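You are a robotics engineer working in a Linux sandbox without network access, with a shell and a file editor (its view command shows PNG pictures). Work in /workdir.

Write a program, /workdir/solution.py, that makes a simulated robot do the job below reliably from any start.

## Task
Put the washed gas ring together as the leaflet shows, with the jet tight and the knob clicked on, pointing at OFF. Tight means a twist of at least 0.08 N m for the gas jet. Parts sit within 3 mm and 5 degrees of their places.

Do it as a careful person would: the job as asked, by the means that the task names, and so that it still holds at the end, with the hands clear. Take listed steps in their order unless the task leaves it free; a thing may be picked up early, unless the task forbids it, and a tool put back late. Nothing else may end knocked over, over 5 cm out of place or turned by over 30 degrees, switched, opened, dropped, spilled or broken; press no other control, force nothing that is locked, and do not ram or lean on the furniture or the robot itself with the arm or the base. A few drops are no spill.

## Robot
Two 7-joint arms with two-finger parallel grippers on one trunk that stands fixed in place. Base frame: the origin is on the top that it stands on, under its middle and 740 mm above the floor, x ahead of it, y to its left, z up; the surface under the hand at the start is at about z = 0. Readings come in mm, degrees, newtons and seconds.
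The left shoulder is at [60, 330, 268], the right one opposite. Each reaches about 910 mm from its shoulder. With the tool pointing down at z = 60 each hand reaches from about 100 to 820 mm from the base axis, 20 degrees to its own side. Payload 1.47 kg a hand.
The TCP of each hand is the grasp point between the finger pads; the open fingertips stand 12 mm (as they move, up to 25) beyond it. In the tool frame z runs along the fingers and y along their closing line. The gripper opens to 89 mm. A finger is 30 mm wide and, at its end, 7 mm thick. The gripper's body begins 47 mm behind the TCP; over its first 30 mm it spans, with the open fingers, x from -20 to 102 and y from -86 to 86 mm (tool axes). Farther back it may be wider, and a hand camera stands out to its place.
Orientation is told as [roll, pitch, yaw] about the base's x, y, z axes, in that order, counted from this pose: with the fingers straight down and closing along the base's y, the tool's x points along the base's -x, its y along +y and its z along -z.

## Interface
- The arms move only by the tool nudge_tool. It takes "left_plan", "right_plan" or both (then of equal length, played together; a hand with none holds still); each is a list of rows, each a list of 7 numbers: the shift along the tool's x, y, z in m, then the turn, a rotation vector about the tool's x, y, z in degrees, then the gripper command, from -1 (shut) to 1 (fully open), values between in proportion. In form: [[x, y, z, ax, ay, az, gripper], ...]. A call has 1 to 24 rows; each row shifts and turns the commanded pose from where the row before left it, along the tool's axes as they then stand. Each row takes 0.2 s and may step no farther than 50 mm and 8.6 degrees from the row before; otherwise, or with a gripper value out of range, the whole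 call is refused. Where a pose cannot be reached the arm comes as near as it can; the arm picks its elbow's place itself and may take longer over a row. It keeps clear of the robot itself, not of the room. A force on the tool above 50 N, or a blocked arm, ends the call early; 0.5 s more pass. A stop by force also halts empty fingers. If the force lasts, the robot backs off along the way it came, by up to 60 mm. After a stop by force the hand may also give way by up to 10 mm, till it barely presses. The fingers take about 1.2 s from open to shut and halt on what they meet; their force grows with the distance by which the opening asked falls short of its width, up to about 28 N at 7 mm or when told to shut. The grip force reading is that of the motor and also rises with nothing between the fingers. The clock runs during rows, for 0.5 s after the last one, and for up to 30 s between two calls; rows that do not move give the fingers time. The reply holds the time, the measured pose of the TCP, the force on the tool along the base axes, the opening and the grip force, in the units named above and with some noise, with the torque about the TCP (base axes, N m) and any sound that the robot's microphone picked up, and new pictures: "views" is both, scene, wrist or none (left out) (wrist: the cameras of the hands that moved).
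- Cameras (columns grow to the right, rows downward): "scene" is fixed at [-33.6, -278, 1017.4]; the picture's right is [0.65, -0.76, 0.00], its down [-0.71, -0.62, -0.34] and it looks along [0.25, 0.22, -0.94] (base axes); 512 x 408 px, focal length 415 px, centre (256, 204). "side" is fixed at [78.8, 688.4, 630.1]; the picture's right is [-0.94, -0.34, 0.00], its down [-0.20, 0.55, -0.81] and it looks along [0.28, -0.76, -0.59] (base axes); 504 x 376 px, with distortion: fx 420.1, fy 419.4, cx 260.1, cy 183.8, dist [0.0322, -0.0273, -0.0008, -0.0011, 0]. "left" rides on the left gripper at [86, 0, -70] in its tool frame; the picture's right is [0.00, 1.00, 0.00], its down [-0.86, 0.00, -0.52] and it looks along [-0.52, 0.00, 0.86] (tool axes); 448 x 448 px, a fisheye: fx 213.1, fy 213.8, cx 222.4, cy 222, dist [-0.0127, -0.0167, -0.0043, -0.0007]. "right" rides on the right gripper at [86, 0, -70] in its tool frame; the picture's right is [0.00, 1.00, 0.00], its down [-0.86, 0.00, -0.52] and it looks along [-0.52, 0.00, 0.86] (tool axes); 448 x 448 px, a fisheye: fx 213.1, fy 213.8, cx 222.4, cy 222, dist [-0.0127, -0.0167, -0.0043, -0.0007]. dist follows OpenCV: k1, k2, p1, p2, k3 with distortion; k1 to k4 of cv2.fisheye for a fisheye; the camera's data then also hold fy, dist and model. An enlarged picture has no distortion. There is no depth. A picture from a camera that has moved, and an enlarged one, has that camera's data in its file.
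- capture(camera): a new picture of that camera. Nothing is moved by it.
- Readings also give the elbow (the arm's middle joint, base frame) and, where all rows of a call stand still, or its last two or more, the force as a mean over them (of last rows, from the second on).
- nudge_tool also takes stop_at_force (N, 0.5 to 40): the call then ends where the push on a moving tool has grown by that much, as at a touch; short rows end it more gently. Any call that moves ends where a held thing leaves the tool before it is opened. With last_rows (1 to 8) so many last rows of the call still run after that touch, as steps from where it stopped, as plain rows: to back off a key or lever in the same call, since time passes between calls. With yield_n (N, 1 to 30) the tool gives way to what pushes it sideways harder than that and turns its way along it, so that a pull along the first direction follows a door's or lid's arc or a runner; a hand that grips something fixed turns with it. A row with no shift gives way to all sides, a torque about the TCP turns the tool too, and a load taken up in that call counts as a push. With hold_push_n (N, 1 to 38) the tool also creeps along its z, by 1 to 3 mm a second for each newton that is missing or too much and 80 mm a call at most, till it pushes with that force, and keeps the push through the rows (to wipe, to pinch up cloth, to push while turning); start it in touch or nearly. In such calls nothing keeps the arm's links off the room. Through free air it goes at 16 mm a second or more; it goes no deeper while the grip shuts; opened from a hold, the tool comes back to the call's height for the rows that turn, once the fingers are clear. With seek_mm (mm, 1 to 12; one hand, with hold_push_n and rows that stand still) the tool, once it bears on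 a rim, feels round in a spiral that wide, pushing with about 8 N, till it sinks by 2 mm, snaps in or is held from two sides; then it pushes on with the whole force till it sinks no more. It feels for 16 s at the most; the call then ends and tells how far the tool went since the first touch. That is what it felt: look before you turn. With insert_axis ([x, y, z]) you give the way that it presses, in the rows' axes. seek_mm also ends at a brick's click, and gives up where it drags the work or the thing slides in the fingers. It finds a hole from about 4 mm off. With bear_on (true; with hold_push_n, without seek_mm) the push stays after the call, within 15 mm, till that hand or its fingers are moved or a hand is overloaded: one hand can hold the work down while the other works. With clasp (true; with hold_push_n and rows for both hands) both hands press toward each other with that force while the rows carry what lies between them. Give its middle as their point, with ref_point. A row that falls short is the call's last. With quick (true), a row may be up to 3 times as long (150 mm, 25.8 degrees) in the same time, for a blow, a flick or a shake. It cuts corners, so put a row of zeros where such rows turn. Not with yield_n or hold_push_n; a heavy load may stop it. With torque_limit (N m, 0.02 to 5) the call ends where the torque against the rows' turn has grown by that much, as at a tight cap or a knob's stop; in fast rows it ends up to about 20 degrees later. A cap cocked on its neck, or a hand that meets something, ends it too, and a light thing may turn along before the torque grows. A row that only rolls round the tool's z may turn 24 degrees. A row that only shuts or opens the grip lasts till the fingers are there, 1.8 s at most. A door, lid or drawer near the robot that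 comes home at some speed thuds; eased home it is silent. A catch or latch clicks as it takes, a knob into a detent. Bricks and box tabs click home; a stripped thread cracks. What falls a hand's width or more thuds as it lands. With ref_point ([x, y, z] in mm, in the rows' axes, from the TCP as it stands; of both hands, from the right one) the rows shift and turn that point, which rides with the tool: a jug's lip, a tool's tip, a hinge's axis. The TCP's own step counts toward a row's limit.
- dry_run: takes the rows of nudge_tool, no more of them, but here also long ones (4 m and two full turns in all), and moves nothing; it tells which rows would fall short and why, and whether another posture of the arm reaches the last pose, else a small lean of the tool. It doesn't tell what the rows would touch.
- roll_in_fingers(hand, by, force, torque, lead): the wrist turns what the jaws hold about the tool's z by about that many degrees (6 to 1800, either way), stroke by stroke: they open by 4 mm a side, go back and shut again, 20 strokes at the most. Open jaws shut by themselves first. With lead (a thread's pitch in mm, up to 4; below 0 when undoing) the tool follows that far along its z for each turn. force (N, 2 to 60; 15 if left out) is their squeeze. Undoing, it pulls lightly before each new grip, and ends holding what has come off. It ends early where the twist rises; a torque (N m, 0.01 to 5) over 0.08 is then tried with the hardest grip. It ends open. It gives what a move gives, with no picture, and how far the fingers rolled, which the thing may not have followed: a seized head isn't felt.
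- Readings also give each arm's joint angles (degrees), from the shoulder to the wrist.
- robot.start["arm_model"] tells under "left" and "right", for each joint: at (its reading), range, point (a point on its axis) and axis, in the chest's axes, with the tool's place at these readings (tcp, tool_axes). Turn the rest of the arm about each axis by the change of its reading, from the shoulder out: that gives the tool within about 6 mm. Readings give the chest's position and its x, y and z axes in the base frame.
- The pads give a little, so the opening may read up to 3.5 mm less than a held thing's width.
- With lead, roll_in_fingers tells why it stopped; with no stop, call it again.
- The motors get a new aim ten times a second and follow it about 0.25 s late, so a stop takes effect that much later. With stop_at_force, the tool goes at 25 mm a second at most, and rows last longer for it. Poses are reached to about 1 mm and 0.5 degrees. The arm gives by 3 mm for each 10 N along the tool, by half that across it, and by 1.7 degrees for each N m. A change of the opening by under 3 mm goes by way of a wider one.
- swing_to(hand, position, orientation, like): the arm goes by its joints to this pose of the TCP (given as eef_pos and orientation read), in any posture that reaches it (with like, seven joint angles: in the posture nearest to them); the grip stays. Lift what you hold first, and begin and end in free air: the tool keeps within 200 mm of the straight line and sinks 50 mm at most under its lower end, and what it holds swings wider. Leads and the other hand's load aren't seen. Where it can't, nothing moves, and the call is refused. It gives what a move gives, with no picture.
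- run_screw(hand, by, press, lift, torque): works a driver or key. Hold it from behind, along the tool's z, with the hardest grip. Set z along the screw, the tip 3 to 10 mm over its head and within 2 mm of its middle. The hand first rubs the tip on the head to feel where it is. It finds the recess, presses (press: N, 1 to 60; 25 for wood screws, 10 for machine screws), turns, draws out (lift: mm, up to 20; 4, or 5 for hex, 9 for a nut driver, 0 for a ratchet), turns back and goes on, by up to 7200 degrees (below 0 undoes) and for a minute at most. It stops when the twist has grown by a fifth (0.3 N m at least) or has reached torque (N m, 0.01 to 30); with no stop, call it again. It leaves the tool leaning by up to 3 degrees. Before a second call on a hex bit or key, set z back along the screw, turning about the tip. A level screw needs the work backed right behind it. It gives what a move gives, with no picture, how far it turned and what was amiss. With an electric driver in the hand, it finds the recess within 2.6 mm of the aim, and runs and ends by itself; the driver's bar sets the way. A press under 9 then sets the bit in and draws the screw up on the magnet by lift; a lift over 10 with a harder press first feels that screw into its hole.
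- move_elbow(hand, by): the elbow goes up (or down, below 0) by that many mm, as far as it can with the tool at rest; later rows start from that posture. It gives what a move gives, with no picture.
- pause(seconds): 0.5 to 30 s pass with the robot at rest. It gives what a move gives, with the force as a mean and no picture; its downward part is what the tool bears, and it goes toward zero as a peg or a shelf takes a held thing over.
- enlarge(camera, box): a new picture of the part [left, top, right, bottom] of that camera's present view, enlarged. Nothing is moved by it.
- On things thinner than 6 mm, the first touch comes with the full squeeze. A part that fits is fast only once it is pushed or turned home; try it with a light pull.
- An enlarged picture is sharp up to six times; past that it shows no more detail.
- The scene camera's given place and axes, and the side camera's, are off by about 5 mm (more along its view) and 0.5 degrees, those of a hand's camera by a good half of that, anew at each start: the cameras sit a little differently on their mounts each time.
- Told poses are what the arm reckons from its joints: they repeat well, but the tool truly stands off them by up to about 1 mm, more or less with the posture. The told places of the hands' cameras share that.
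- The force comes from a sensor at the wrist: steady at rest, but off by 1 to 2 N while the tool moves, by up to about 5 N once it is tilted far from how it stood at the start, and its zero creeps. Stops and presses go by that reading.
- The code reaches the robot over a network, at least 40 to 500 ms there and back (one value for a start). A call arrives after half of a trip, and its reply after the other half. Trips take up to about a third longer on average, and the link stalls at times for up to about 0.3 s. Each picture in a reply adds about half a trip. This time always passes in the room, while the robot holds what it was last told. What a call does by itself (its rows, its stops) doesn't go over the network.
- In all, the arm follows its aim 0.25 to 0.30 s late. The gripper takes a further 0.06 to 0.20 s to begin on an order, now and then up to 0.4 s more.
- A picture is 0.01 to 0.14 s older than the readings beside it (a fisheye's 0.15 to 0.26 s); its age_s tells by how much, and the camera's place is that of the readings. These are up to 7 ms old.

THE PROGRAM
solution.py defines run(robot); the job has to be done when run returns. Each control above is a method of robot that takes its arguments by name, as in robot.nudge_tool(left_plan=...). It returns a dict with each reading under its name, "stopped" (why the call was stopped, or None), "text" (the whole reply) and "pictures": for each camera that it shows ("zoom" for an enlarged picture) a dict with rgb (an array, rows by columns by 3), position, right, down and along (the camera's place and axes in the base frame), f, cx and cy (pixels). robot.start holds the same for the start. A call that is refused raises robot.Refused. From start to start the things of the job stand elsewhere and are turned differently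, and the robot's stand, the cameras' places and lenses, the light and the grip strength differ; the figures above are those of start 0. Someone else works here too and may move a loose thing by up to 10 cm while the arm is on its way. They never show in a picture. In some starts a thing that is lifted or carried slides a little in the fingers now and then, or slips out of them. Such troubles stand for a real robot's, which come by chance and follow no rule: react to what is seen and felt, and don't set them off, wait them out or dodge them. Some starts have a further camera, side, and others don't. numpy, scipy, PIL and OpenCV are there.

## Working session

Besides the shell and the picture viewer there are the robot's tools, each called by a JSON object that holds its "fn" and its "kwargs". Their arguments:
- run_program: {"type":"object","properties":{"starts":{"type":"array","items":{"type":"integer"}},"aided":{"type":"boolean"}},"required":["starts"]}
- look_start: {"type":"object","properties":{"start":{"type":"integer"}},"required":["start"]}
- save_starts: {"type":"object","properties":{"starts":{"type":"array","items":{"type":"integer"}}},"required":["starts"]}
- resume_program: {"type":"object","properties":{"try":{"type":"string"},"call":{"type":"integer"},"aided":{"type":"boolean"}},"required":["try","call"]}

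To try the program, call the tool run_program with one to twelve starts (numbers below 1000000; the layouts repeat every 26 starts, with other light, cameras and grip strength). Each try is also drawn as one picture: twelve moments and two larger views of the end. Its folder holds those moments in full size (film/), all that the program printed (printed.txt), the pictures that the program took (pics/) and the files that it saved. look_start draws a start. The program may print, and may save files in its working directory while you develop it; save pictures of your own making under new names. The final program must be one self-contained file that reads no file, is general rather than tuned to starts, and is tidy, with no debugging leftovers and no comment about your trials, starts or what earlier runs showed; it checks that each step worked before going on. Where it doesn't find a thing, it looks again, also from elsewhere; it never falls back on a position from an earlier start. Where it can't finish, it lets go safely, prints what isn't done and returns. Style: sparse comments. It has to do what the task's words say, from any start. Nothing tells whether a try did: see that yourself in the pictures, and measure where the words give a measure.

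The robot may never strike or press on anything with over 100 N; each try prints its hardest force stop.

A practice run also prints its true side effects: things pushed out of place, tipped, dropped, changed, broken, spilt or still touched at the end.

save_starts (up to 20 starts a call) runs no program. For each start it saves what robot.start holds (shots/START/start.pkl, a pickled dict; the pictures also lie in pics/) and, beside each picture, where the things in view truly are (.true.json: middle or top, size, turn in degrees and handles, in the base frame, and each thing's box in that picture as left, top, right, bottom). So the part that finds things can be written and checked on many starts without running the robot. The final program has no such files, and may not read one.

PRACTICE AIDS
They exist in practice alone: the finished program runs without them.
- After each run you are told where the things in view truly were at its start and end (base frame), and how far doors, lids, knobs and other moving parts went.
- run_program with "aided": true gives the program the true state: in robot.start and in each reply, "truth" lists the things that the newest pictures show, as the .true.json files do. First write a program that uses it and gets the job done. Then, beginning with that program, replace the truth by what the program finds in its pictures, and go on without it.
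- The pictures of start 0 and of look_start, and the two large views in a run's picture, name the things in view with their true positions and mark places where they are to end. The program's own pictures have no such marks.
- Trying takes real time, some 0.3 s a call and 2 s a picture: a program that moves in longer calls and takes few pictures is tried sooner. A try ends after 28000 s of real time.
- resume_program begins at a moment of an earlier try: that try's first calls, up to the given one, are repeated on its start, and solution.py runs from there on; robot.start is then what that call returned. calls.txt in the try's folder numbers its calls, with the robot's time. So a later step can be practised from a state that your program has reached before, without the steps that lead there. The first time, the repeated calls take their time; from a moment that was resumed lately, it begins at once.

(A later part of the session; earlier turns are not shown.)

```bash
cd /workdir && ls && wc -l src/*.py && cat x.py
```

```text
__pycache__
base.py
build.sh
dev.py
layouts.py
lg.py
m.png
m0.png
m1.png
m2.png
m3.png
mont.py
mount0.pkl
pics
runs
shots
solution.py
src
src_old1
start0
t1.py
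t2.py
t3.py
t4.py
t5.py
t6.py
t_cal.py
t_det.py
t_hold.py
t_survey.py
x.py
z_debug.py
  135 src/a_geometry.py
  105 src/b_shapes.py
  218 src/c_vision.py
  215 src/d_arm.py
  479 src/e_job.py
 1152 total
import glob
RESUME=glob.glob("/workdir/runs/023_start32/state01_*")[0]
def EXPERIMENT(job):
    arm=job.arm; jet=[t for t in job.things if t.part is JET][0]
    jet.put(shift(164,-330))
    arm.raise_elbow(); arm.asked=33.6
    arm.travel(arm.unpolar([260,0,170,180,0,0]),150); arm.raise_elbow()
    _log("J",arm.read("joint angles"))
    pts=job.obstacles(jet); hand=hand_shape(33.6,True)
    out=open("table.txt","w")
    for cam in (0,180):
      for lean in (15,22,30,37,45,52):
        line=f"cam{cam:3d} lean{lean:2d}: "
        for d in (-75,-60,-45,-30,-15,0,15,30,45,60,75):
            g=Grip(0,0,3,17.6,8,0,(d+180+cam,))
            tool=jet.pose@next(grasps(g,(lean if cam else -lean,)))
            t=job.robot.dry_run(right_plan=arm.rows([*arm.route(shift(z=55)@tool,150),tool],1e4,1e4)[:24])["text"]
            m=re.search(r"short by ([\d.]+) mm",t)
            k="ok  " if "short" not in t else ("A" if "another posture" in t else "x")+("b" if "body" in t else "s" if "itself" in t else "r")+f"{float(m.group(1)):2.0f}"
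            room=min(clearance(hand,shift(z=z)@tool,pts) for z in (0,30,60))
            line+=f"{k}/{min(room,lowest(hand,tool)+(50 if lowest(hand,tool)>0.4 else 0)):3.0f} "
        print(line,np.round(carry(tool,[0,0,-247])),file=out)
```

{"fn": "resume_program", "kwargs": {"try": "runs/023_start32", "call": 61}}

```text
start 32: the program ran to its end; ended at 168 s after 135 calls; force stops 0; side effects: none; picture: runs/024_start32/film.png
truly, at the start (base frame, mm): spill dish middle [422.0, -135.0, 10.0], turned -97.0 degrees; mixing tube middle [265.0, -220.0, 15.0], turned 151.0 degrees; burner head middle [457.0, -564.0, 12.0], turned -85.0 degrees; flame ring middle [243.0, -75.0, 6.0], turned -179.0 degrees; ring cover middle [311.0, -567.0, 7.0], turned -97.0 degrees; inner crown middle [187.0, -443.0, 8.0], turned -147.0 degrees; flame cap middle [87.0, -594.0, 8.0], turned 127.0 degrees; pot support middle [274.0, -689.0, 47.0], turned -87.0 degrees; pot support middle [320.0, -687.0, 47.0], turned -87.0 degrees; pot support middle [366.0, -685.0, 47.0], turned -87.0 degrees; pot support middle [412.0, -682.0, 47.0], turned -87.0 degrees; gas jet middle [164.0, -330.0, 10.0], turned -76.0 degrees; gas knob middle [158.0, -259.0, 13.0], turned 76.0 degrees; foil-wrapped potato middle [343.0, 54.0, 24.0], turned 12.0 degrees; potato rack middle [508.0, 97.0, 28.0], turned -90.0 degrees; foil-wrapped potato middle [343.0, 140.0, 24.0], turned 6.0 degrees
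truly, at the end (base frame, mm): spill dish middle [413.0, -374.0, 68.0], turned -143.0 degrees; mixing tube middle [265.0, -220.0, 15.0], turned 151.0 degrees; burner head middle [457.0, -564.0, 12.0], turned -85.0 degrees; flame ring middle [243.0, -75.0, 6.0], turned -179.0 degrees; ring cover middle [311.0, -567.0, 7.0], turned -97.0 degrees; inner crown middle [187.0, -443.0, 8.0], turned -147.0 degrees; flame cap middle [87.0, -594.0, 8.0], turned 127.0 degrees; pot support middle [274.0, -689.0, 47.0], turned -87.0 degrees; pot support middle [320.0, -687.0, 47.0], turned -87.0 degrees; pot support middle [366.0, -685.0, 47.0], turned -87.0 degrees; pot support middle [412.0, -682.0, 47.0], turned -87.0 degrees; gas jet middle [164.0, -330.0, 10.0], turned -76.0 degrees; gas knob middle [158.0, -259.0, 13.0], turned 76.0 degrees; gas ring body middle [402.0, -375.0, 38.0], turned -90.0 degrees; leaflet middle [634.0, -375.0, 133.0], turned -90.0 degrees; blue roasting pan middle [380.0, 365.0, 26.0], turned -90.0 degrees
```

```bash
cd /workdir && cat runs/024_start32/table.txt; cat src/a_geometry.py src/b_shapes.py
```

```text
cam  0 lean15: xb24/-14 xb 6/ -5 xb28/  3 xb28/  4 xb27/  7 ok  /  8 xb27/  7 xb28/  4 xb28/  3 xb 3/ -5 xb24/-14  [ 181. -266.  270.]
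cam  0 lean22: xb18/-13 xb45/  0 xb26/ -0 xb25/ -4 Ab23/ -3 ok  / -3 Ab23/  0 xb25/ -4 xb26/  8 xb29/  0 xb18/-13  [ 189. -237.  261.]
cam  0 lean30: xb12/ -7 xb45/  4 xb25/ -7 xb23/-15 Ab20/-14 ok  /-14 Ab20/ -9 xb23/-12 xb42/  4 xb42/  4 xb10/ -7  [ 197. -206.  246.]
cam  0 lean37: xb 5/ -2 xb41/  5 xb27/-15 xb22/-20 Ab17/-17 ok  /-15 Ab17/-16 xb22/-12 xb50/ -7 xb50/ -0 xb 3/ -2  [ 204. -181.  230.]
cam  0 lean45: xb49/-10 xb31/ -5 xb25/-19 xb20/-20 Ab15/-19 ok  /-18 Ab15/-17 xb21/-12 xb24/-19 xb50/ -1 xb34/ -1  [ 211. -155.  206.]
cam  0 lean52: xb43/-19 xb44/-17 xb25/-19 xb20/-20 Ab14/-20 ok  /-19 Ab14/-17 xb21/-17 xb50/-20 xb50/-17 xb35/-17  [ 216. -135.  183.]
cam180 lean15: xb23/-14 xb 8/ -5 xb12/-12 xb30/-16 xb51/-15 xb47/-20 xb48/-15 xb30/-16 xb15/-12 xb11/ -5 xb30/-14  [ 181. -266.  270.]
cam180 lean22: xb18/-13 xb41/  0 xb 3/ -9 xb27/-14 xb40/-15 xb35/-20 xb24/-15 xb19/-14 xb12/ -9 xb28/  0 xb30/-13  [ 189. -237.  261.]
cam180 lean30: xb10/ -7 xb42/  4 xb50/ -3 xb17/-12 xb23/-11 xb12/-14 xb12/-11 xb 7/-12 xb41/ -3 xb47/  4 xb24/ -7  [ 197. -206.  246.]
cam180 lean37: xb 3/ -2 xb42/  5 xb24/ -0 xb22/ -1 xb17/ -2 Ab24/ -1 xb17/ -2 xb22/ -1 xb50/ -0 xb50/  5 xb12/ -2  [ 204. -181.  230.]
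cam180 lean45: xb49/ -1 xb30/  7 xb24/  8 xb20/  1 Ab15/ -4 ok  / -5 Ab15/ -5 xb20/ -1 xb50/  8 xb50/  7 xb46/ -1  [ 211. -155.  206.]
cam180 lean52: xb34/ -1 xb33/  8 xb25/ -2 xb20/-10 Ab14/-13 Ab34/-10 Ab14/-13 xb20/ -7 xb49/ -1 xb48/  9 xb34/ -1  [ 216. -135.  183.]
"""Puts the gas ring together. Lengths are in mm and angles in degrees; poses are 4 x 4 matrices."""
import re
from collections import namedtuple
from contextlib import suppress
from itertools import product

import cv2
import numpy as np
from scipy.ndimage import gaussian_filter1d, map_coordinates
from scipy.optimize import least_squares
from scipy.spatial.transform import Rotation


class Trouble(Exception):
    """A step did not work and may be tried again."""


# ---------------------------------------------------------------- geometry

DOWN = np.diag([-1.0, 1.0, -1.0, 1.0])


def shift(x=0.0, y=0.0, z=0.0):
    pose = np.eye(4)
    pose[:3, 3] = x, y, z
    return pose


def turn(x=0.0, y=0.0, z=0.0):
    pose = np.eye(4)
    pose[:3, :3] = Rotation.from_rotvec([x, y, z], degrees=True).as_matrix()
    return pose


def twist(six):
    return shift(*six[:3]) @ turn(*six[3:])


def untwist(pose):
    return np.r_[pose[:3, 3], Rotation.from_matrix(pose[:3, :3]).as_rotvec(degrees=True)]


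def inverse(pose):
    return np.linalg.inv(pose)


def carry(pose, points):
    return np.asarray(points, float) @ pose[:3, :3].T + pose[:3, 3]


def bearing(vector):
    return np.degrees(np.arctan2(vector[1], vector[0]))


def wrap(angle):
    return (angle + 180) % 360 - 180


def tilt(pose):
    return np.degrees(np.arccos(np.clip(pose[2, 2], -1, 1)))


def apart(a, b):
    """Level distance between two poses."""
    return np.linalg.norm(a[:2, 3] - b[:2, 3])


def level(pose, z=None):
    return shift(*pose[:2, 3], pose[2, 3] if z is None else z) @ turn(z=bearing(pose[:2, 0]))


def grid(low, high, step):
    axes = [np.linspace(a, b, int(np.ceil((b - a) / step)) + 1) for a, b in zip(low, high)]
    return np.stack(np.meshgrid(*axes, indexing="ij"), -1).reshape(-1, len(axes))


class Shape:
    """A rigid thing: the edges that a camera can see and the solids that it fills."""

    def __init__(self, name):
        self.name = name
        self.points = self.tangents = self.hull = np.zeros((0, 3))
        self.boxes = []
        self.lathes = []

    def add(self, points, tangents, at, shown=True):
        self.hull = np.r_[self.hull, carry(at, points)]
        if shown:
            self.points = np.r_[self.points, carry(at, points)]
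            self.tangents = np.r_[self.tangents, tangents @ at[:3, :3].T]
        return self

    def line(self, corners, at=np.eye(4), step=2.0, closed=True):
        corners = np.array(corners, float)
        for a, b in zip(corners if closed else corners[:-1], np.roll(corners, -1, 0)):
            length = np.linalg.norm(b - a)
            n = max(1, int(length / step))
            self.add(a + np.outer((np.arange(n) + 1) / (n + 1), b - a), np.tile((b - a) / length, (n, 1)), at)
        return self

    def rectangle(self, x0, x1, y0, y1, z, **options):
        return self.line([(x0, y0, z), (x1, y0, z), (x1, y1, z), (x0, y1, z)], **options)

    def circle(self, r, z, at=np.eye(4), shown=True):
        a = np.linspace(0, 2 * np.pi, int(24 + 1.5 * r), endpoint=False)
        return self.add(np.c_[r * np.cos(a), r * np.sin(a), z + 0 * a], np.c_[-np.sin(a), np.cos(a), 0 * a], at, shown)

    def lathe(self, profile, at=np.eye(4), plain=()):
        """A solid of revolution; every corner of the (r, z) profile but the plain ones is an edge."""
        for i, (r, z) in enumerate(profile):
            if r > 0:
                self.circle(r, z, at, i not in plain)
        corners = np.round(np.array(profile) * 10).astype(np.int32)
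        mask = np.zeros(corners.max(0)[::-1] + 2, np.uint8)
        self.lathes.append((at[:3, 3], cv2.fillPoly(mask, [corners], 1) > 0))
        return self

    def box(self, low, high, at=np.eye(4)):
        self.boxes.append((inverse(at), np.array(low, float), np.array(high, float)))
        return self

    def join(self, other, at):
        self.boxes += [(into @ inverse(at), low, high) for into, low, high in other.boxes]
        return self.add(other.points, other.tangents, at)

    def solid(self, points):
        inside = np.zeros(points.shape[:-1], bool)
        for into, low, high in self.boxes:
            local = carry(into, points)
            inside |= np.all((local > low) & (local < high), -1)
        for origin, mask in self.lathes:
            local = (points - origin) * 10
            r, z = np.hypot(local[..., 0], local[..., 1]).round(), local[..., 2].round()
            inside |= mask[np.clip(z, -1, len(mask) - 1).astype(int), np.minimum(r, mask.shape[1] - 1).astype(int)]
        return inside


# ---------------------------------------------------------------- the things

class Part(Shape):
    """A shape with what it takes to spot it: a colour, and a face at height `top` with an outline."""

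    def __init__(self, name, colour, top, turns=(0,)):
        super().__init__(name)
        self.colour, self.top, self.turns = colour, top, turns
        self.outline = Shape(name)
        self.face = np.zeros((0, 3))

    def round_face(self, inner, outer, *rims):
        points = grid([-outer] * 2, [outer] * 2, outer / 14)
        r = np.linalg.norm(points, axis=1)
        points = points[(r >= inner) & (r <= outer)]
        self.face = np.c_[points, np.full(len(points), self.top)]
        for r in rims:
            self.outline.circle(r, self.top)
        return self

    def square_face(self, x0, x1, y0, y1):
        self.face = grid([x0 + 2, y0 + 2, self.top], [x1 - 2, y1 - 2, self.top], (y1 - y0) / 12 + 2)
        self.outline.rectangle(x0, x1, y0, y1, self.top)
        return self


SOCKETS = [turn(z=a) @ shift(92, 0, 58) @ turn(z=180) for a in (45, -45, 135, -135)]
SPINDLE = shift(-112, 0, 58)
SLOTS = [shift(x, -20, 12) @ turn(z=90) for x in (-69, -23, 23, 69)]
SAG = shift(z=-0.5) @ turn(y=1)  # how a support stands in a socket


def make_body():
    """Its origin lies on the table under the stud; x runs from the spindle to OFF."""
    body = Part("gas ring body", "steel", 58, range(-180, 180, 3)).square_face(-142, 98, -102, 102)
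    body.rectangle(-142, 98, -102, 102, 57.7, step=8).box((-141, -101, 0), (97, 101, 57))
    for at in SOCKETS:
        body.rectangle(-12.5, 12.5, -9.5, 9.5, 18, at=at, step=3).rectangle(-9.5, 9.5, -6.5, 6.5, 18, at=at)
        body.outline.rectangle(-9.5, 9.5, -6.5, 6.5, 18, at=at, step=1)
        body.box((-12.5, -9.5, 0), (12.5, 9.5, 18), at)
        for x, y in grid([-12.5, -9.5], [12.5, 9.5], 30):
            body.line([(x, y, 0), (x, y, 18)], at, 3, closed=False)
    body.lathe([(0, 58), (20, 58), (20, 62.5), (18.5, 64), (3, 64), (3, 72.7), (2, 74), (0, 74)], plain=(1, 4))
    body.lathe([(0, 0), (3.5, 0), (3.5, 13), (2.5, 14), (0, 14)], SPINDLE, plain=(1,))
    body.outline.circle(19.5, 63).circle(3, 72, shift(-112))
    strokes = [(-118.6, -107.3, y) for y in (24.5, 26.8, 29.2, 31.5, 36.5, 38.85)]
    strokes += [(-86.3, -77.5, y) for y in (2.1, 0.35, -5.7, -7.5)] + [(-117.1, -109, y) for y in (-24.05, -25.75)]
    for x0, x1, y in strokes:
        body.line([(x0, y, 58.2), (x1, y, 58.2)], closed=False)
    for x, y in ((-77.5, 2.1), (-77.5, -5.7), (-117.1, -24.05)):
        body.line([(x, y, 58.2), (x, y - 6.4, 58.2)], closed=False)
    return body


def make_holder(filled):
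    holder = Part("draining holder", "blue", 12, range(-180, 180, 4)).square_face(-90, 90, -34, 34)
    holder.rectangle(-89.7, 89.7, -33.7, 33.7, 11.7, step=4).box((-89, -33, 0), (89, 33, 11.5))
    for at in SLOTS:
        holder.rectangle(-12.5, 12.5, -9.5, 9.5, 20, at=at).box((-12.5, -9.5, 0), (12.5, 9.5, 20), at)
    for at in filled:
        holder.join(SUPPORT, at)
    return holder


def make_support():
    """Its origin is the foot of its post; its arm points along x."""
    support = Part("pot support", "black", 70, range(-180, 180, 5)).square_face(-8, 54, -5, 5)
    side = [(-8, 0), (-8, 70), (54, 70), (54, 63), (8, 51), (8, 0)]
    for y in (-5, 5):
        support.line([(x, y, z) for x, z in side])
    for x, z in side[:4] + side[5:]:
        support.line([(x, -5, z), (x, 5, z)], step=0.8, closed=False)
    return support.box((-8, -5, 0), (8, 5, 70)).box((0, -5, 63), (54, 5, 70)).box((0, -5, 57), (30, 5, 70))


def make_knob():
    """Its white mark points along x."""
    knob = Part("gas knob", "red", 12).round_face(0, 15, 18).lathe([(0, 0), (18, 0), (18, 10.5), (16.5, 12), (0, 12)])
    knob.rectangle(3, 15, -1.3, 1.3, 25.2, step=0.5).rectangle(-16.8, 16.8, -5.6, 5.6, 23.8)
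    for y in (-5.8, 5.8):
        knob.line([(-15, y, 12), (15, y, 12)], closed=False)
    return knob.box((-16.8, -5.6, 10), (16.8, 5.6, 24))


BODY, SUPPORT, KNOB = make_body(), make_support(), make_knob()
HOLDER = make_holder([])
DISH = Part("spill dish", "black", 19).round_face(30, 66, 69.4).lathe(
    [(20.5, 0), (64.5, 0), (69.4, 19), (65.8, 19), (61, 4), (20.5, 2.2)], plain=(0, 1))
JET = Part("gas jet", "brass", 15).round_face(0, 7, 8.7).lathe(
    [(0, 0), (8.8, 0), (8.6, 15), (4, 19), (0.9, 19), (0, 19)])
TUBE = Part("mixing tube", "steel", 30).round_face(10.8, 13.2, 14, 9.8).lathe(
    [(9.7, 0), (14, 0), (14, 29), (13, 30), (11, 30), (9.8, 28.8)], plain=(0,))
HEAD = Part("burner head", "steel", 13).round_face(24, 49, 51.8).lathe(
    [(9, 0), (20, 0), (20, 8), (51.8, 8), (51.8, 12.8), (38.5, 12.8), (38.5, 17.6), (37, 19), (35.3, 18.6),
     (35.1, 12.8), (20, 12.8), (20, 23), (19, 24), (9, 23.8)], plain=(0, 1, 2))
RING = Part("flame ring", "brass", 12).round_face(42, 50, 51.8, 39.5).lathe(
    [(39.1, 0.8), (52, 0.2), (51.8, 12), (40, 12), (39.1, 11)])
COVER = Part("ring cover", "black", 12).round_face(38, 52, 54, 35.5).lathe(
    [(35, 0), (38.5, 0), (38.5, 5.3), (54.1, 5.3), (54.1, 10.5), (52.5, 12.3), (36.6, 13), (35.1, 11.4)], plain=(1, 2))
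CROWN = Part("inner crown", "brass", 16).round_face(14.5, 23, 25, 12.5).lathe(
    [(12, 0), (25, 0.3), (25, 15.6), (24.5, 16), (13, 16), (12, 15)], plain=(0,))
CAP = Part("flame cap", "black", 13).round_face(0, 24, 26.8).lathe(
    [(0, 0), (11.5, 0), (11.5, 7.3), (26.9, 7.3), (26.6, 13.5), (0, 15)], plain=(1, 2))
```

```bash
cd /workdir && cat src/c_vision.py src/d_arm.py
```

```text
# ---------------------------------------------------------------- vision

Match = namedtuple("Match", "view points normals targets weights")
Fit = namedtuple("Fit", "pose score count matches")
RAY = np.cumsum(np.minimum(0.7 * 1.25 ** np.arange(44), 4.0))


class View:
    """A picture with its camera. `hiding` lists (shape, pose) pairs that may cover things in it."""

    def __init__(self, picture, pose=None, hiding=()):
        told = np.column_stack([picture[k] for k in ("right", "down", "along", "position")])
        self.pose = np.r_[told, [[0, 0, 0, 1]]] if pose is None else pose
        self.focal = np.array([picture["f"], picture.get("fy", picture["f"])])
        self.centre = np.array([picture["cx"], picture["cy"]])
        self.model, self.dist = picture.get("model"), picture.get("dist")
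        self.rgb = cv2.GaussianBlur(picture["rgb"].astype(np.float32), (0, 0), 0.7)
        self.size = np.array(self.rgb.shape[1::-1])
        self.hiding = list(hiding)

    def project(self, points, camera=None):
        local = carry(inverse(self.pose if camera is None else camera), points)
        r = np.maximum(np.hypot(local[..., 0], local[..., 1]), 1e-9)
        angle = np.minimum(np.arctan2(r, local[..., 2]), 1.45)
        if self.model == "fisheye":
            spread = angle * (1 + sum(k * angle ** (2 * i + 2) for i, k in enumerate(self.dist)))
        else:
            spread = np.tan(angle)
        return self.centre + self.focal * local[..., :2] * (spread / r)[..., None] - 0.5

    def framed(self, pixels, border=3):
        inside = np.all((pixels > border) & (pixels < self.size - border), -1)
        if self.model == "fisheye":
            inside &= np.linalg.norm(pixels - self.centre, axis=-1) < self.focal[0]
        return inside

    def sees(self, points, hiding=()):
        seen = self.framed(self.project(points))
        way = self.pose[:3, 3] - points[seen]
        distance = np.linalg.norm(way, axis=1, keepdims=True)
        rays = points[seen, None] + (way / distance)[:, None] * RAY[:, None]
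        hidden = np.zeros(rays.shape[:2], bool)
        for shape, pose in [*self.hiding, *hiding]:
            hidden |= shape.solid(carry(inverse(pose), rays))
        seen[seen] = ~(hidden & (RAY < distance - 25)).any(1)
        return seen

    def colours(self, pixels):
        at = [pixels[..., 1], pixels[..., 0]]
        return np.stack([map_coordinates(self.rgb[..., c], at, order=1, mode="nearest") for c in range(3)], -1)

    def scale(self, point):
        """Pixels to a mm at this point."""
        pixels = self.project(point + np.array([[0, 0, 0], [1, 0, 0], [0, 1, 0.0]]))
        return np.linalg.norm(pixels[1:] - pixels[0], axis=1).max()


def edge_peaks(view, pixels, normals, reach):
    """Places and strengths of the picture's edges along each normal."""
    offsets = np.arange(-reach - 2, reach + 3.0)
    along = normals[:, None, ::-1] * [1, -1]
    lines = pixels[:, None] + offsets[:, None] * normals[:, None]
    profile = sum(view.colours(lines + k * along) for k in (-1.2, 0, 1.2)) / 3
    slope = np.linalg.norm(profile[:, 2:] - profile[:, :-2], axis=-1)
    before, here, after = slope[:, :-2], slope[:, 1:-1], slope[:, 2:]
    peak = (here > before) & (here >= after)
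    places = offsets[2:-2] + peak * 0.5 * (before - after) / np.minimum(before - 2 * here + after, -1e-6)
    contrast = here / (gaussian_filter1d(profile.sum(-1), 3, axis=1)[:, 2:-2] + 60)
    return places, peak * contrast ** 2 / (contrast ** 2 + 0.025 ** 2)


def best_slide(normals, strengths, reach):
    """The shift in the picture that lays most model edges on picture edges."""
    energy = gaussian_filter1d(strengths, 1.0, axis=1)
    slides = grid([-reach] * 2, [reach] * 2, max(1.0, reach / 20))
    slides = slides[np.linalg.norm(slides, axis=1) <= reach]
    columns = np.round(slides @ normals.T).astype(int) + reach
    return slides[energy[np.arange(len(normals)), columns].sum(1).argmax()]


def fit(views, shape, pose, freedom, reach=3.0):
    """Lays the shape's edges on the pictures. `freedom` is how far the pose may be off, axis by axis."""
    start, freedom, change = pose, np.array(freedom, float), np.zeros(6)
    for stage, span in enumerate((reach, 1.2, 0.7)):
        found = []
        for view in views:
            seen = view.sees(carry(pose, shape.points), [(shape, pose)])
            if seen.sum() < 12:
                continue
            points = shape.points[seen]
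            pixels = view.project(carry(pose, points))
            along = view.project(carry(pose, points + 0.1 * shape.tangents[seen])) - pixels
            normals = along[:, ::-1] * [1, -1] / np.linalg.norm(along, axis=1, keepdims=True)
            moved = [view.project(carry(start @ twist(change + 0.01 * e), points)) for e in np.eye(6)]
            slopes = np.einsum("kni,ni->nk", np.array(moved) - pixels, normals) / 0.01
            width = int(np.clip(span * view.scale(carry(pose, points.mean(0))), 3, 70))
            places, strengths = edge_peaks(view, pixels, normals, width)
            first = normals @ best_slide(normals, strengths, width) if stage == 0 else np.zeros(len(points))
            found.append([view, points, pixels, normals, slopes, places, strengths, first, width])
        if not found:
            return Fit(pose, 0.0, 0, [])
        for part in (0.25, 0.2, 0.16, 0.12, 0.1, 0.08, 0.06, 0.0):
            matrix, vector, matches = np.diag(freedom ** -2), -change * freedom ** -2, []
            for view, points, pixels, normals, slopes, places, strengths, guess, width in found:
                pull = strengths * np.exp(-0.5 * ((places - guess[:, None]) / max(part * width, 0.8)) ** 2)
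                target = (pull * places).sum(1) / (pull.sum(1) + 1e-9)
                weight = np.minimum(pull.sum(1), 1)
                matrix += slopes.T @ (slopes * weight[:, None]) / 4
                vector += slopes.T @ (weight * target) / 4
                matches.append(Match(view, points, normals, (normals * pixels).sum(1) + target, weight))
            step = np.linalg.solve(matrix, vector)
            for item in found:
                item[7] = item[4] @ step
        change += step
        pose = start @ twist(change)
    weights = np.concatenate([m.weights for m in matches])
    return Fit(pose, weights.mean(), len(weights), matches)


def likeness(rgb, colour):
    """How well pixels go with a colour's name, from 0 to 1."""
    def over(value, limit, softness):
        return 0.5 + 0.5 * np.tanh((value - limit) / softness)

    r, g, b = np.moveaxis(np.log(rgb + 4), -1, 0)
    red, blue = r - g, b - g
    if colour == "brass":
        return over(-blue, 0.48, 0.1) * over(-red, -0.6, 0.1)
    if colour == "red":
        return over(red + blue, 0.3, 0.1) * over(red, 0.35, 0.1)
    if colour == "blue":
        return over(blue - red, 0.3, 0.1)
    if colour == "wood":
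        return over(red - blue, 0.2, 0.05) * over(blue, -0.58, 0.05) * over(-red - blue, -0.25, 0.05)
    grey = over(blue - red, -0.28, 0.08) * over(red - blue, -0.25, 0.08)
    if colour == "black":
        return grey * over(-g, -np.log(105), 0.25)
    return grey * over(g, np.log(58), 0.2)


def find(view, part, centre, radius, z=0.0, turns=None, most=3):
    """Likely poses of an upright part that stands at height z near the centre, best first, with their scores."""
    size = np.abs(part.outline.points[:, :2]).max() * 1.45
    cell = max(size / 70, 0.7 / view.scale(np.r_[centre[:2], z]), radius / 350, 0.4)
    half, inner = int((radius + size) / cell), int(size / cell) + 1
    steps = np.arange(-half, half + 1) * cell
    x, y = np.meshgrid(centre[0] + steps, centre[1] + steps)
    pixels = view.project(np.dstack([x, y, np.full_like(x, z + part.top)])).astype(np.float32)
    blur = 0.4 * cell * view.scale(np.r_[centre[:2], z])
    source = cv2.GaussianBlur(view.rgb, (0, 0), blur) if blur > 0.5 else view.rgb
    flat = cv2.remap(source, pixels, None, cv2.INTER_LINEAR, borderMode=cv2.BORDER_REPLICATE)
    framed = view.framed(pixels).astype(np.float32)
    logs = np.log(flat + 20)
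    gx, gy = cv2.Sobel(logs, -1, 1, 0) / 8, cv2.Sobel(logs, -1, 0, 1) / 8
    power = (gx ** 2 + gy ** 2).sum(-1) + 0.04 ** 2
    fields = [(gx ** 2 - gy ** 2).sum(-1) / power, 2 * (gx * gy).sum(-1) / power, likeness(flat, part.colour)]
    fields = [field.astype(np.float32) * framed for field in fields]

    def sweep(field, points, weights):
        kernel = np.zeros((2 * inner + 1,) * 2, np.float32)
        at = np.round(points[:, :2] / cell).astype(int) + inner
        np.add.at(kernel, (at[:, 1], at[:, 0]), weights / len(points))
        return cv2.filter2D(field, -1, kernel, borderType=cv2.BORDER_CONSTANT)

    near = np.hypot(x - centre[0], y - centre[1]) <= radius
    found = []
    for yaw in part.turns if turns is None else turns:
        rim, tangents = carry(turn(z=yaw), part.outline.points), carry(turn(z=yaw), part.outline.tangents)
        twice = 2 * np.arctan2(tangents[:, 1], tangents[:, 0])
        edges = sweep(fields[0], rim, -np.cos(twice)) + sweep(fields[1], rim, -np.sin(twice))
        score = np.maximum(edges, 0) * sweep(fields[2], carry(turn(z=yaw), part.face), 1.0) * near
        for _ in range(most):
            row, column = np.unravel_index(score.argmax(), score.shape)
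            found.append((score[row, column], shift(x[row, column], y[row, column], z) @ turn(z=yaw)))
            cv2.circle(score, (int(column), int(row)), inner // 3 + 2, 0, -1)
    best = []
    for score, pose in sorted(found, key=lambda item: -item[0]):
        if score > 0.08 and all(apart(pose, other) > size / 4 or pose[:2, 0] @ other[:2, 0] < 0 for _, other in best):
            best.append((score, pose))
    return best[:most]


def turned_to_mark(view, pose):
    """The knob's pose with x along its white mark."""
    poses = [pose @ turn(z=yaw) for yaw in range(0, 360, 3)]
    lines = np.array([carry(each, grid([5, 0, 25], [14, 0, 25], 1)) for each in poses])
    whiteness = np.percentile(view.colours(view.project(lines)).min(-1), 25, axis=1)
    return poses[gaussian_filter1d(whiteness, 1.5, mode="wrap").argmax()]


def spot(view, part, centre, radius, z=0.0):
    """The fits of an upright part near the centre, each scored by outline, colour and edges."""
    fits = []
    for score, pose in find(view, part, centre, radius, z):
        if part is KNOB:
            pose = turned_to_mark(view, pose)
        found = fit([view], part, pose, (3, 3, 0.01, 0.01, 0.01, 3), 3)
        fits.append(found._replace(score=found.score * score ** 0.3))
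    return fits


def calibrate(fits, body):
    """What to add to the hand camera's place, and the body's pose, from views all round the body."""
    matches = [match for found in fits for match in found.matches]
    leeway = np.r_[[4, 4, 6, 0.4, 0.4, 0.4], [50, 50, 0.3, 0.1, 0.1, 10], ([0.2] * 3 + [0.03] * 3) * len(matches)]

    def misses(x):
        pose, out = body @ twist(x[6:12]), [x / leeway]
        for m, own in zip(matches, x[12:].reshape(-1, 6)):
            pixels = m.view.project(carry(pose, m.points), m.view.pose @ twist(x[:6] + own))
            miss = ((pixels * m.normals).sum(1) - m.targets) * np.sqrt(m.weights)
            out.append(miss / (1 + miss ** 2) ** 0.25)
        return np.concatenate(out)

    x = least_squares(misses, np.zeros(len(leeway)), method="lm").x
    return twist(x[:6]), level(body @ twist(x[6:12]), 0)


# ---------------------------------------------------------------- the arms

FULL_OPENING = 89.0
PARKING = {"left": (410, 40), "right": (390, -95)}


def tip_depth(opening):
    """How far the fingertips stand beyond the TCP."""
    return np.sqrt(55 ** 2 - ((opening - 18) / 2) ** 2) - 30


def hand_shape(opening, with_camera=False):
    hand, half, tip = Shape("hand"), opening / 2, tip_depth(opening)
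    for side in (np.eye(4), turn(z=180)):
        hand.box((-15.5, half, tip - 40), (15.5, half + 6.5, tip), side)
        hand.box((-9, half, tip - 40), (9, half + 13, tip - 8), side)
        hand.box((-15, half, -50), (15, half + 22, tip - 38), side)
        hand.box((-14, half, -80), (14, 54 + 0.38 * opening, tip - 52), side)
    hand.box((-28, -52, -85), (28, 52, -47)).box((-38, -52, -260), (38, 52, -85))
    if with_camera:
        hand.box((-57, -18, -260), (0, 18, -84)).box((0, -20, -260), (112, 20, -66))
    return hand


def clearance(hand, tool, points):
    """The least distance between the hand and the points; below 0 inside it."""
    local = carry(inverse(tool), points)
    local = local[np.all(np.abs(local[:, :2]) < 160, 1)]
    least = 50.0
    for into, low, high in hand.boxes:
        beyond = np.abs(carry(into, local) - (low + high) / 2) - (high - low) / 2
        distance = np.linalg.norm(np.maximum(beyond, 0), axis=1) + np.minimum(beyond.max(1), 0)
        least = distance.min(initial=least)
    return least


def lowest(hand, tool):
    return min(carry(tool @ inverse(into), grid(low, high, 1e3))[:, 2].min() for into, low, high in hand.boxes)


def enlarged(robot, camera, whole, points):
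    """The enlarged picture of a camera that takes in the points; `whole` is that camera's full view."""
    pixels = whole.project(points)
    low, high = pixels.min(0), pixels.max(0)
    if whole.model == "fisheye":
        low, high = np.clip(low, 65, 380), np.clip(high, 65, 380)
    half = np.maximum((high - low) / 2, whole.size / 12)
    middle = np.clip((low + high) / 2, half, whole.size - half)
    box = np.r_[np.maximum(middle - half, 0), np.minimum(middle + half, whole.size)]
    return robot.enlarge(camera=camera, box=[int(v) for v in box])["pictures"]["zoom"]


class Arm:
    def __init__(self, robot, side, readings):
        self.robot, self.side, self.readings = robot, side, readings
        model = robot.start["arm_model"][side]
        chest = np.array(robot.start["chest axes"]).T
        self.shoulder = np.array(robot.start["chest position"]) + chest @ model["point"][0]
        self.wrist_sense = np.sign(np.dot(model["axis"][6], model["tool_axes"][2]))
        self.camera = View(robot.start["pictures"][side])
        self.lens = inverse(self.pose) @ self.camera.pose
        self.calibrated = self.parked = False
        self.asked, self.heard = FULL_OPENING, []
        self.aim, self.doubt = self.pose, np.eye(6) * 0.01

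    def read(self, name):
        return np.array(self.readings[f"{self.side}_{name}"], float)

    @property
    def pose(self):
        pose = shift(*self.read("eef_pos"))
        pose[:3, :3] = Rotation.from_euler("xyz", self.read("orientation"), degrees=True).as_matrix()
        return pose @ DOWN

    @property
    def width(self):
        return float(self.read("grip_width"))

    @property
    def wound(self):
        """How far the wrist is turned; it can't pass through 0 or 360."""
        return 180 - self.wrist_sense * self.read("joint angles")[6]

    def polar(self, pose):
        """Radius, heading and height about the arm's base, then wrist turn (0 to 360), pitch and roll."""
        out = pose[:3, 3] - self.shoulder
        roll, pitch, yaw = Rotation.from_matrix((pose @ DOWN)[:3, :3]).as_euler("xyz", degrees=True)
        return np.array([np.hypot(*out[:2]), bearing(out), pose[2, 3], (yaw - bearing(out)) % 360, pitch, roll])

    def unpolar(self, values):
        radius, heading, z, wrist, pitch, roll = values
        place = shift(*self.shoulder[:2], z) @ turn(z=heading) @ shift(radius)
        return place @ turn(z=wrist) @ turn(y=pitch) @ turn(x=roll) @ DOWN

    def strain(self, pose):
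        """A rough cost of holding this pose; infinite where the arm surely can't."""
        span = np.linalg.norm(carry(pose, [0, 0, -247]) - self.shoulder)
        wound = abs(self.polar(pose)[3] - 180)
        if not 185 < span < 715 or wound > 172:
            return np.inf
        return max(0, 250 - span) / 20 + max(0, span - 640) / 20 + max(0, wound - 140) / 10

    def route(self, goal, height):
        """Poses that lead up, round the arm's base with the wrist within its range, and down to the goal."""
        here, there = self.polar(self.aim), self.polar(goal)
        here[3] = self.wound + wrap(here[3] - self.wound)
        if np.all(np.abs(there - here)[[0, 1, 3]] < (25, 4, 12)):
            return [goal]
        ends = [np.r_[end[:2], max(end[2], height, 280 * self.parked), end[3:]] for end in (here, there)]
        lifts = [np.r_[end[:2], min(end[2] + 50, top[2]), end[3:]] for end, top in zip((here, there), ends)]
        for end in ends:
            end[0] = max(end[0], 200)
        n = int(np.ceil(np.max(np.abs(ends[1] - ends[0])[[1, 3]] / (25, 60)) + 1e-6))
        way = [lifts[0], *(ends[0] + (ends[1] - ends[0]) * k / n for k in range(n + 1)), lifts[1]]
        return [*map(self.unpolar, way), goal]

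    def rows(self, poses, step=45.0, angle=8.0):
        rows, here = [], self.aim
        command = float(np.clip(2 * self.asked / FULL_OPENING - 1, -1, 1))
        for goal in poses:
            change = untwist(inverse(here) @ goal)
            n = int(np.ceil(max(np.linalg.norm(change[:3]) / step, np.linalg.norm(change[3:]) / angle, 1e-6)))
            for k in range(n):
                along = carry(turn(*-change[3:] * k / n), change[:3] / n)
                rows.append([*map(float, along / 1000), *map(float, change[3:] / n), command])
            here = goal
        return rows

    def can_follow(self, poses):
        reply = self.robot.dry_run(**{f"{self.side}_plan": self.rows(poses, 1e4, 1e4)[:24]})
        return "short" not in reply["text"]

    def note(self, reply, slack=None):
        """Takes in a reply. Rows go on from the commanded pose, which is not told, so a Kalman filter follows it."""
        self.readings.update(reply)
        self.heard += re.findall(r"heard: (.*)", reply["text"])
        miss = np.r_[self.pose[:3, 3] - self.aim[:3, 3], untwist(self.pose @ inverse(self.aim))[3:]]
        lever = np.eye(6)
        lever[:3, 3:] = np.radians(np.cross(self.pose[:3, 3], np.eye(3)))
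        doubt = lever @ self.doubt @ lever.T + np.diag([0.08] * 3 + [0.01] * 3) ** 2
        if slack is not None:
            doubt[:3, :3] += slack
        noise = np.diag([0.35] * 3 + [0.25] * 3) ** 2
        if miss @ np.linalg.solve(doubt + noise, miss) > 40:
            doubt += np.eye(6) * 1e4
        gain = doubt @ inverse(doubt + noise)
        step = gain @ miss
        self.aim = shift(*self.aim[:3, 3] + step[:3]) @ turn(*step[3:]) @ shift(*-self.aim[:3, 3]) @ self.aim
        self.doubt = inverse(lever) @ (doubt - gain @ doubt) @ inverse(lever).T
        return reply["stopped"]

    def play(self, rows, **options):
        """Runs the rows and tells why they were stopped, if they were."""
        for first in range(0, len(rows), 24):
            reply = self.robot.nudge_tool(**{f"{self.side}_plan": rows[first:first + 24]}, **options)
            way = -self.aim[:3, 3]
            for row in rows[first:first + 24]:
                self.aim = self.aim @ twist(np.multiply(row[:6], [1000] * 3 + [1] * 3))
            way += self.aim[:3, 3]
            slack = np.eye(3) * 100 if "hold_push_n" in options else np.outer(way, way) * bool(reply["stopped"])
            if self.note(reply, slack):
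                return reply["stopped"]
        return None

    def still(self, count=1):
        return self.rows([self.aim]) * count

    def follow(self, poses, step=45.0):
        for way in (poses, poses[-1:]):
            stopped = self.play(self.rows(way, step) + self.still())
            miss = untwist(inverse(self.pose) @ poses[-1])
            distance, angle = np.linalg.norm(miss.reshape(2, 3), axis=1)
            if stopped or distance > 15:
                break
            if distance < 2.5 and angle < 2:
                return
        raise Trouble(f"the {self.side} arm did not arrive ({stopped or 'out of reach'})")

    def travel(self, goal, height):
        way, self.parked = self.route(goal, height), False
        self.follow(way)

    def feel(self, goal, force, step=4.0):
        """Goes to the goal slowly and tells whether it touched something on the way."""
        return self.play(self.rows([goal], step), stop_at_force=force)

    def push(self, force, **options):
        """Bears straight down with this force."""
        axis = [float(v) for v in -self.aim[2, :3]]
        return self.play(self.still(8), hold_push_n=force, insert_axis=axis, **options)

    def rise(self, by, step=45.0):
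        return self.play(self.rows([shift(z=by) @ self.aim], step))

    def grip(self, opening):
        self.asked = float(np.clip(opening, 0, FULL_OPENING))
        self.play(self.still())

    def raise_elbow(self):
        self.note(self.robot.move_elbow(hand=self.side, by=300))

    def look(self, points):
        """An enlarged view of the points from the hand's camera."""
        self.camera.pose = self.pose @ self.lens
        picture = enlarged(self.robot, self.side, self.camera, points)
        return View(picture, self.camera.pose, [(hand_shape(self.width), self.pose)])

    def park(self):
        """Takes the hand out of the scene camera's way and the other arm's."""
        if not self.parked:
            self.raise_elbow()
            self.travel(self.unpolar([*PARKING[self.side], 340, np.clip(self.wound, 40, 320), 0, 0]), 320)
            self.parked = True
```

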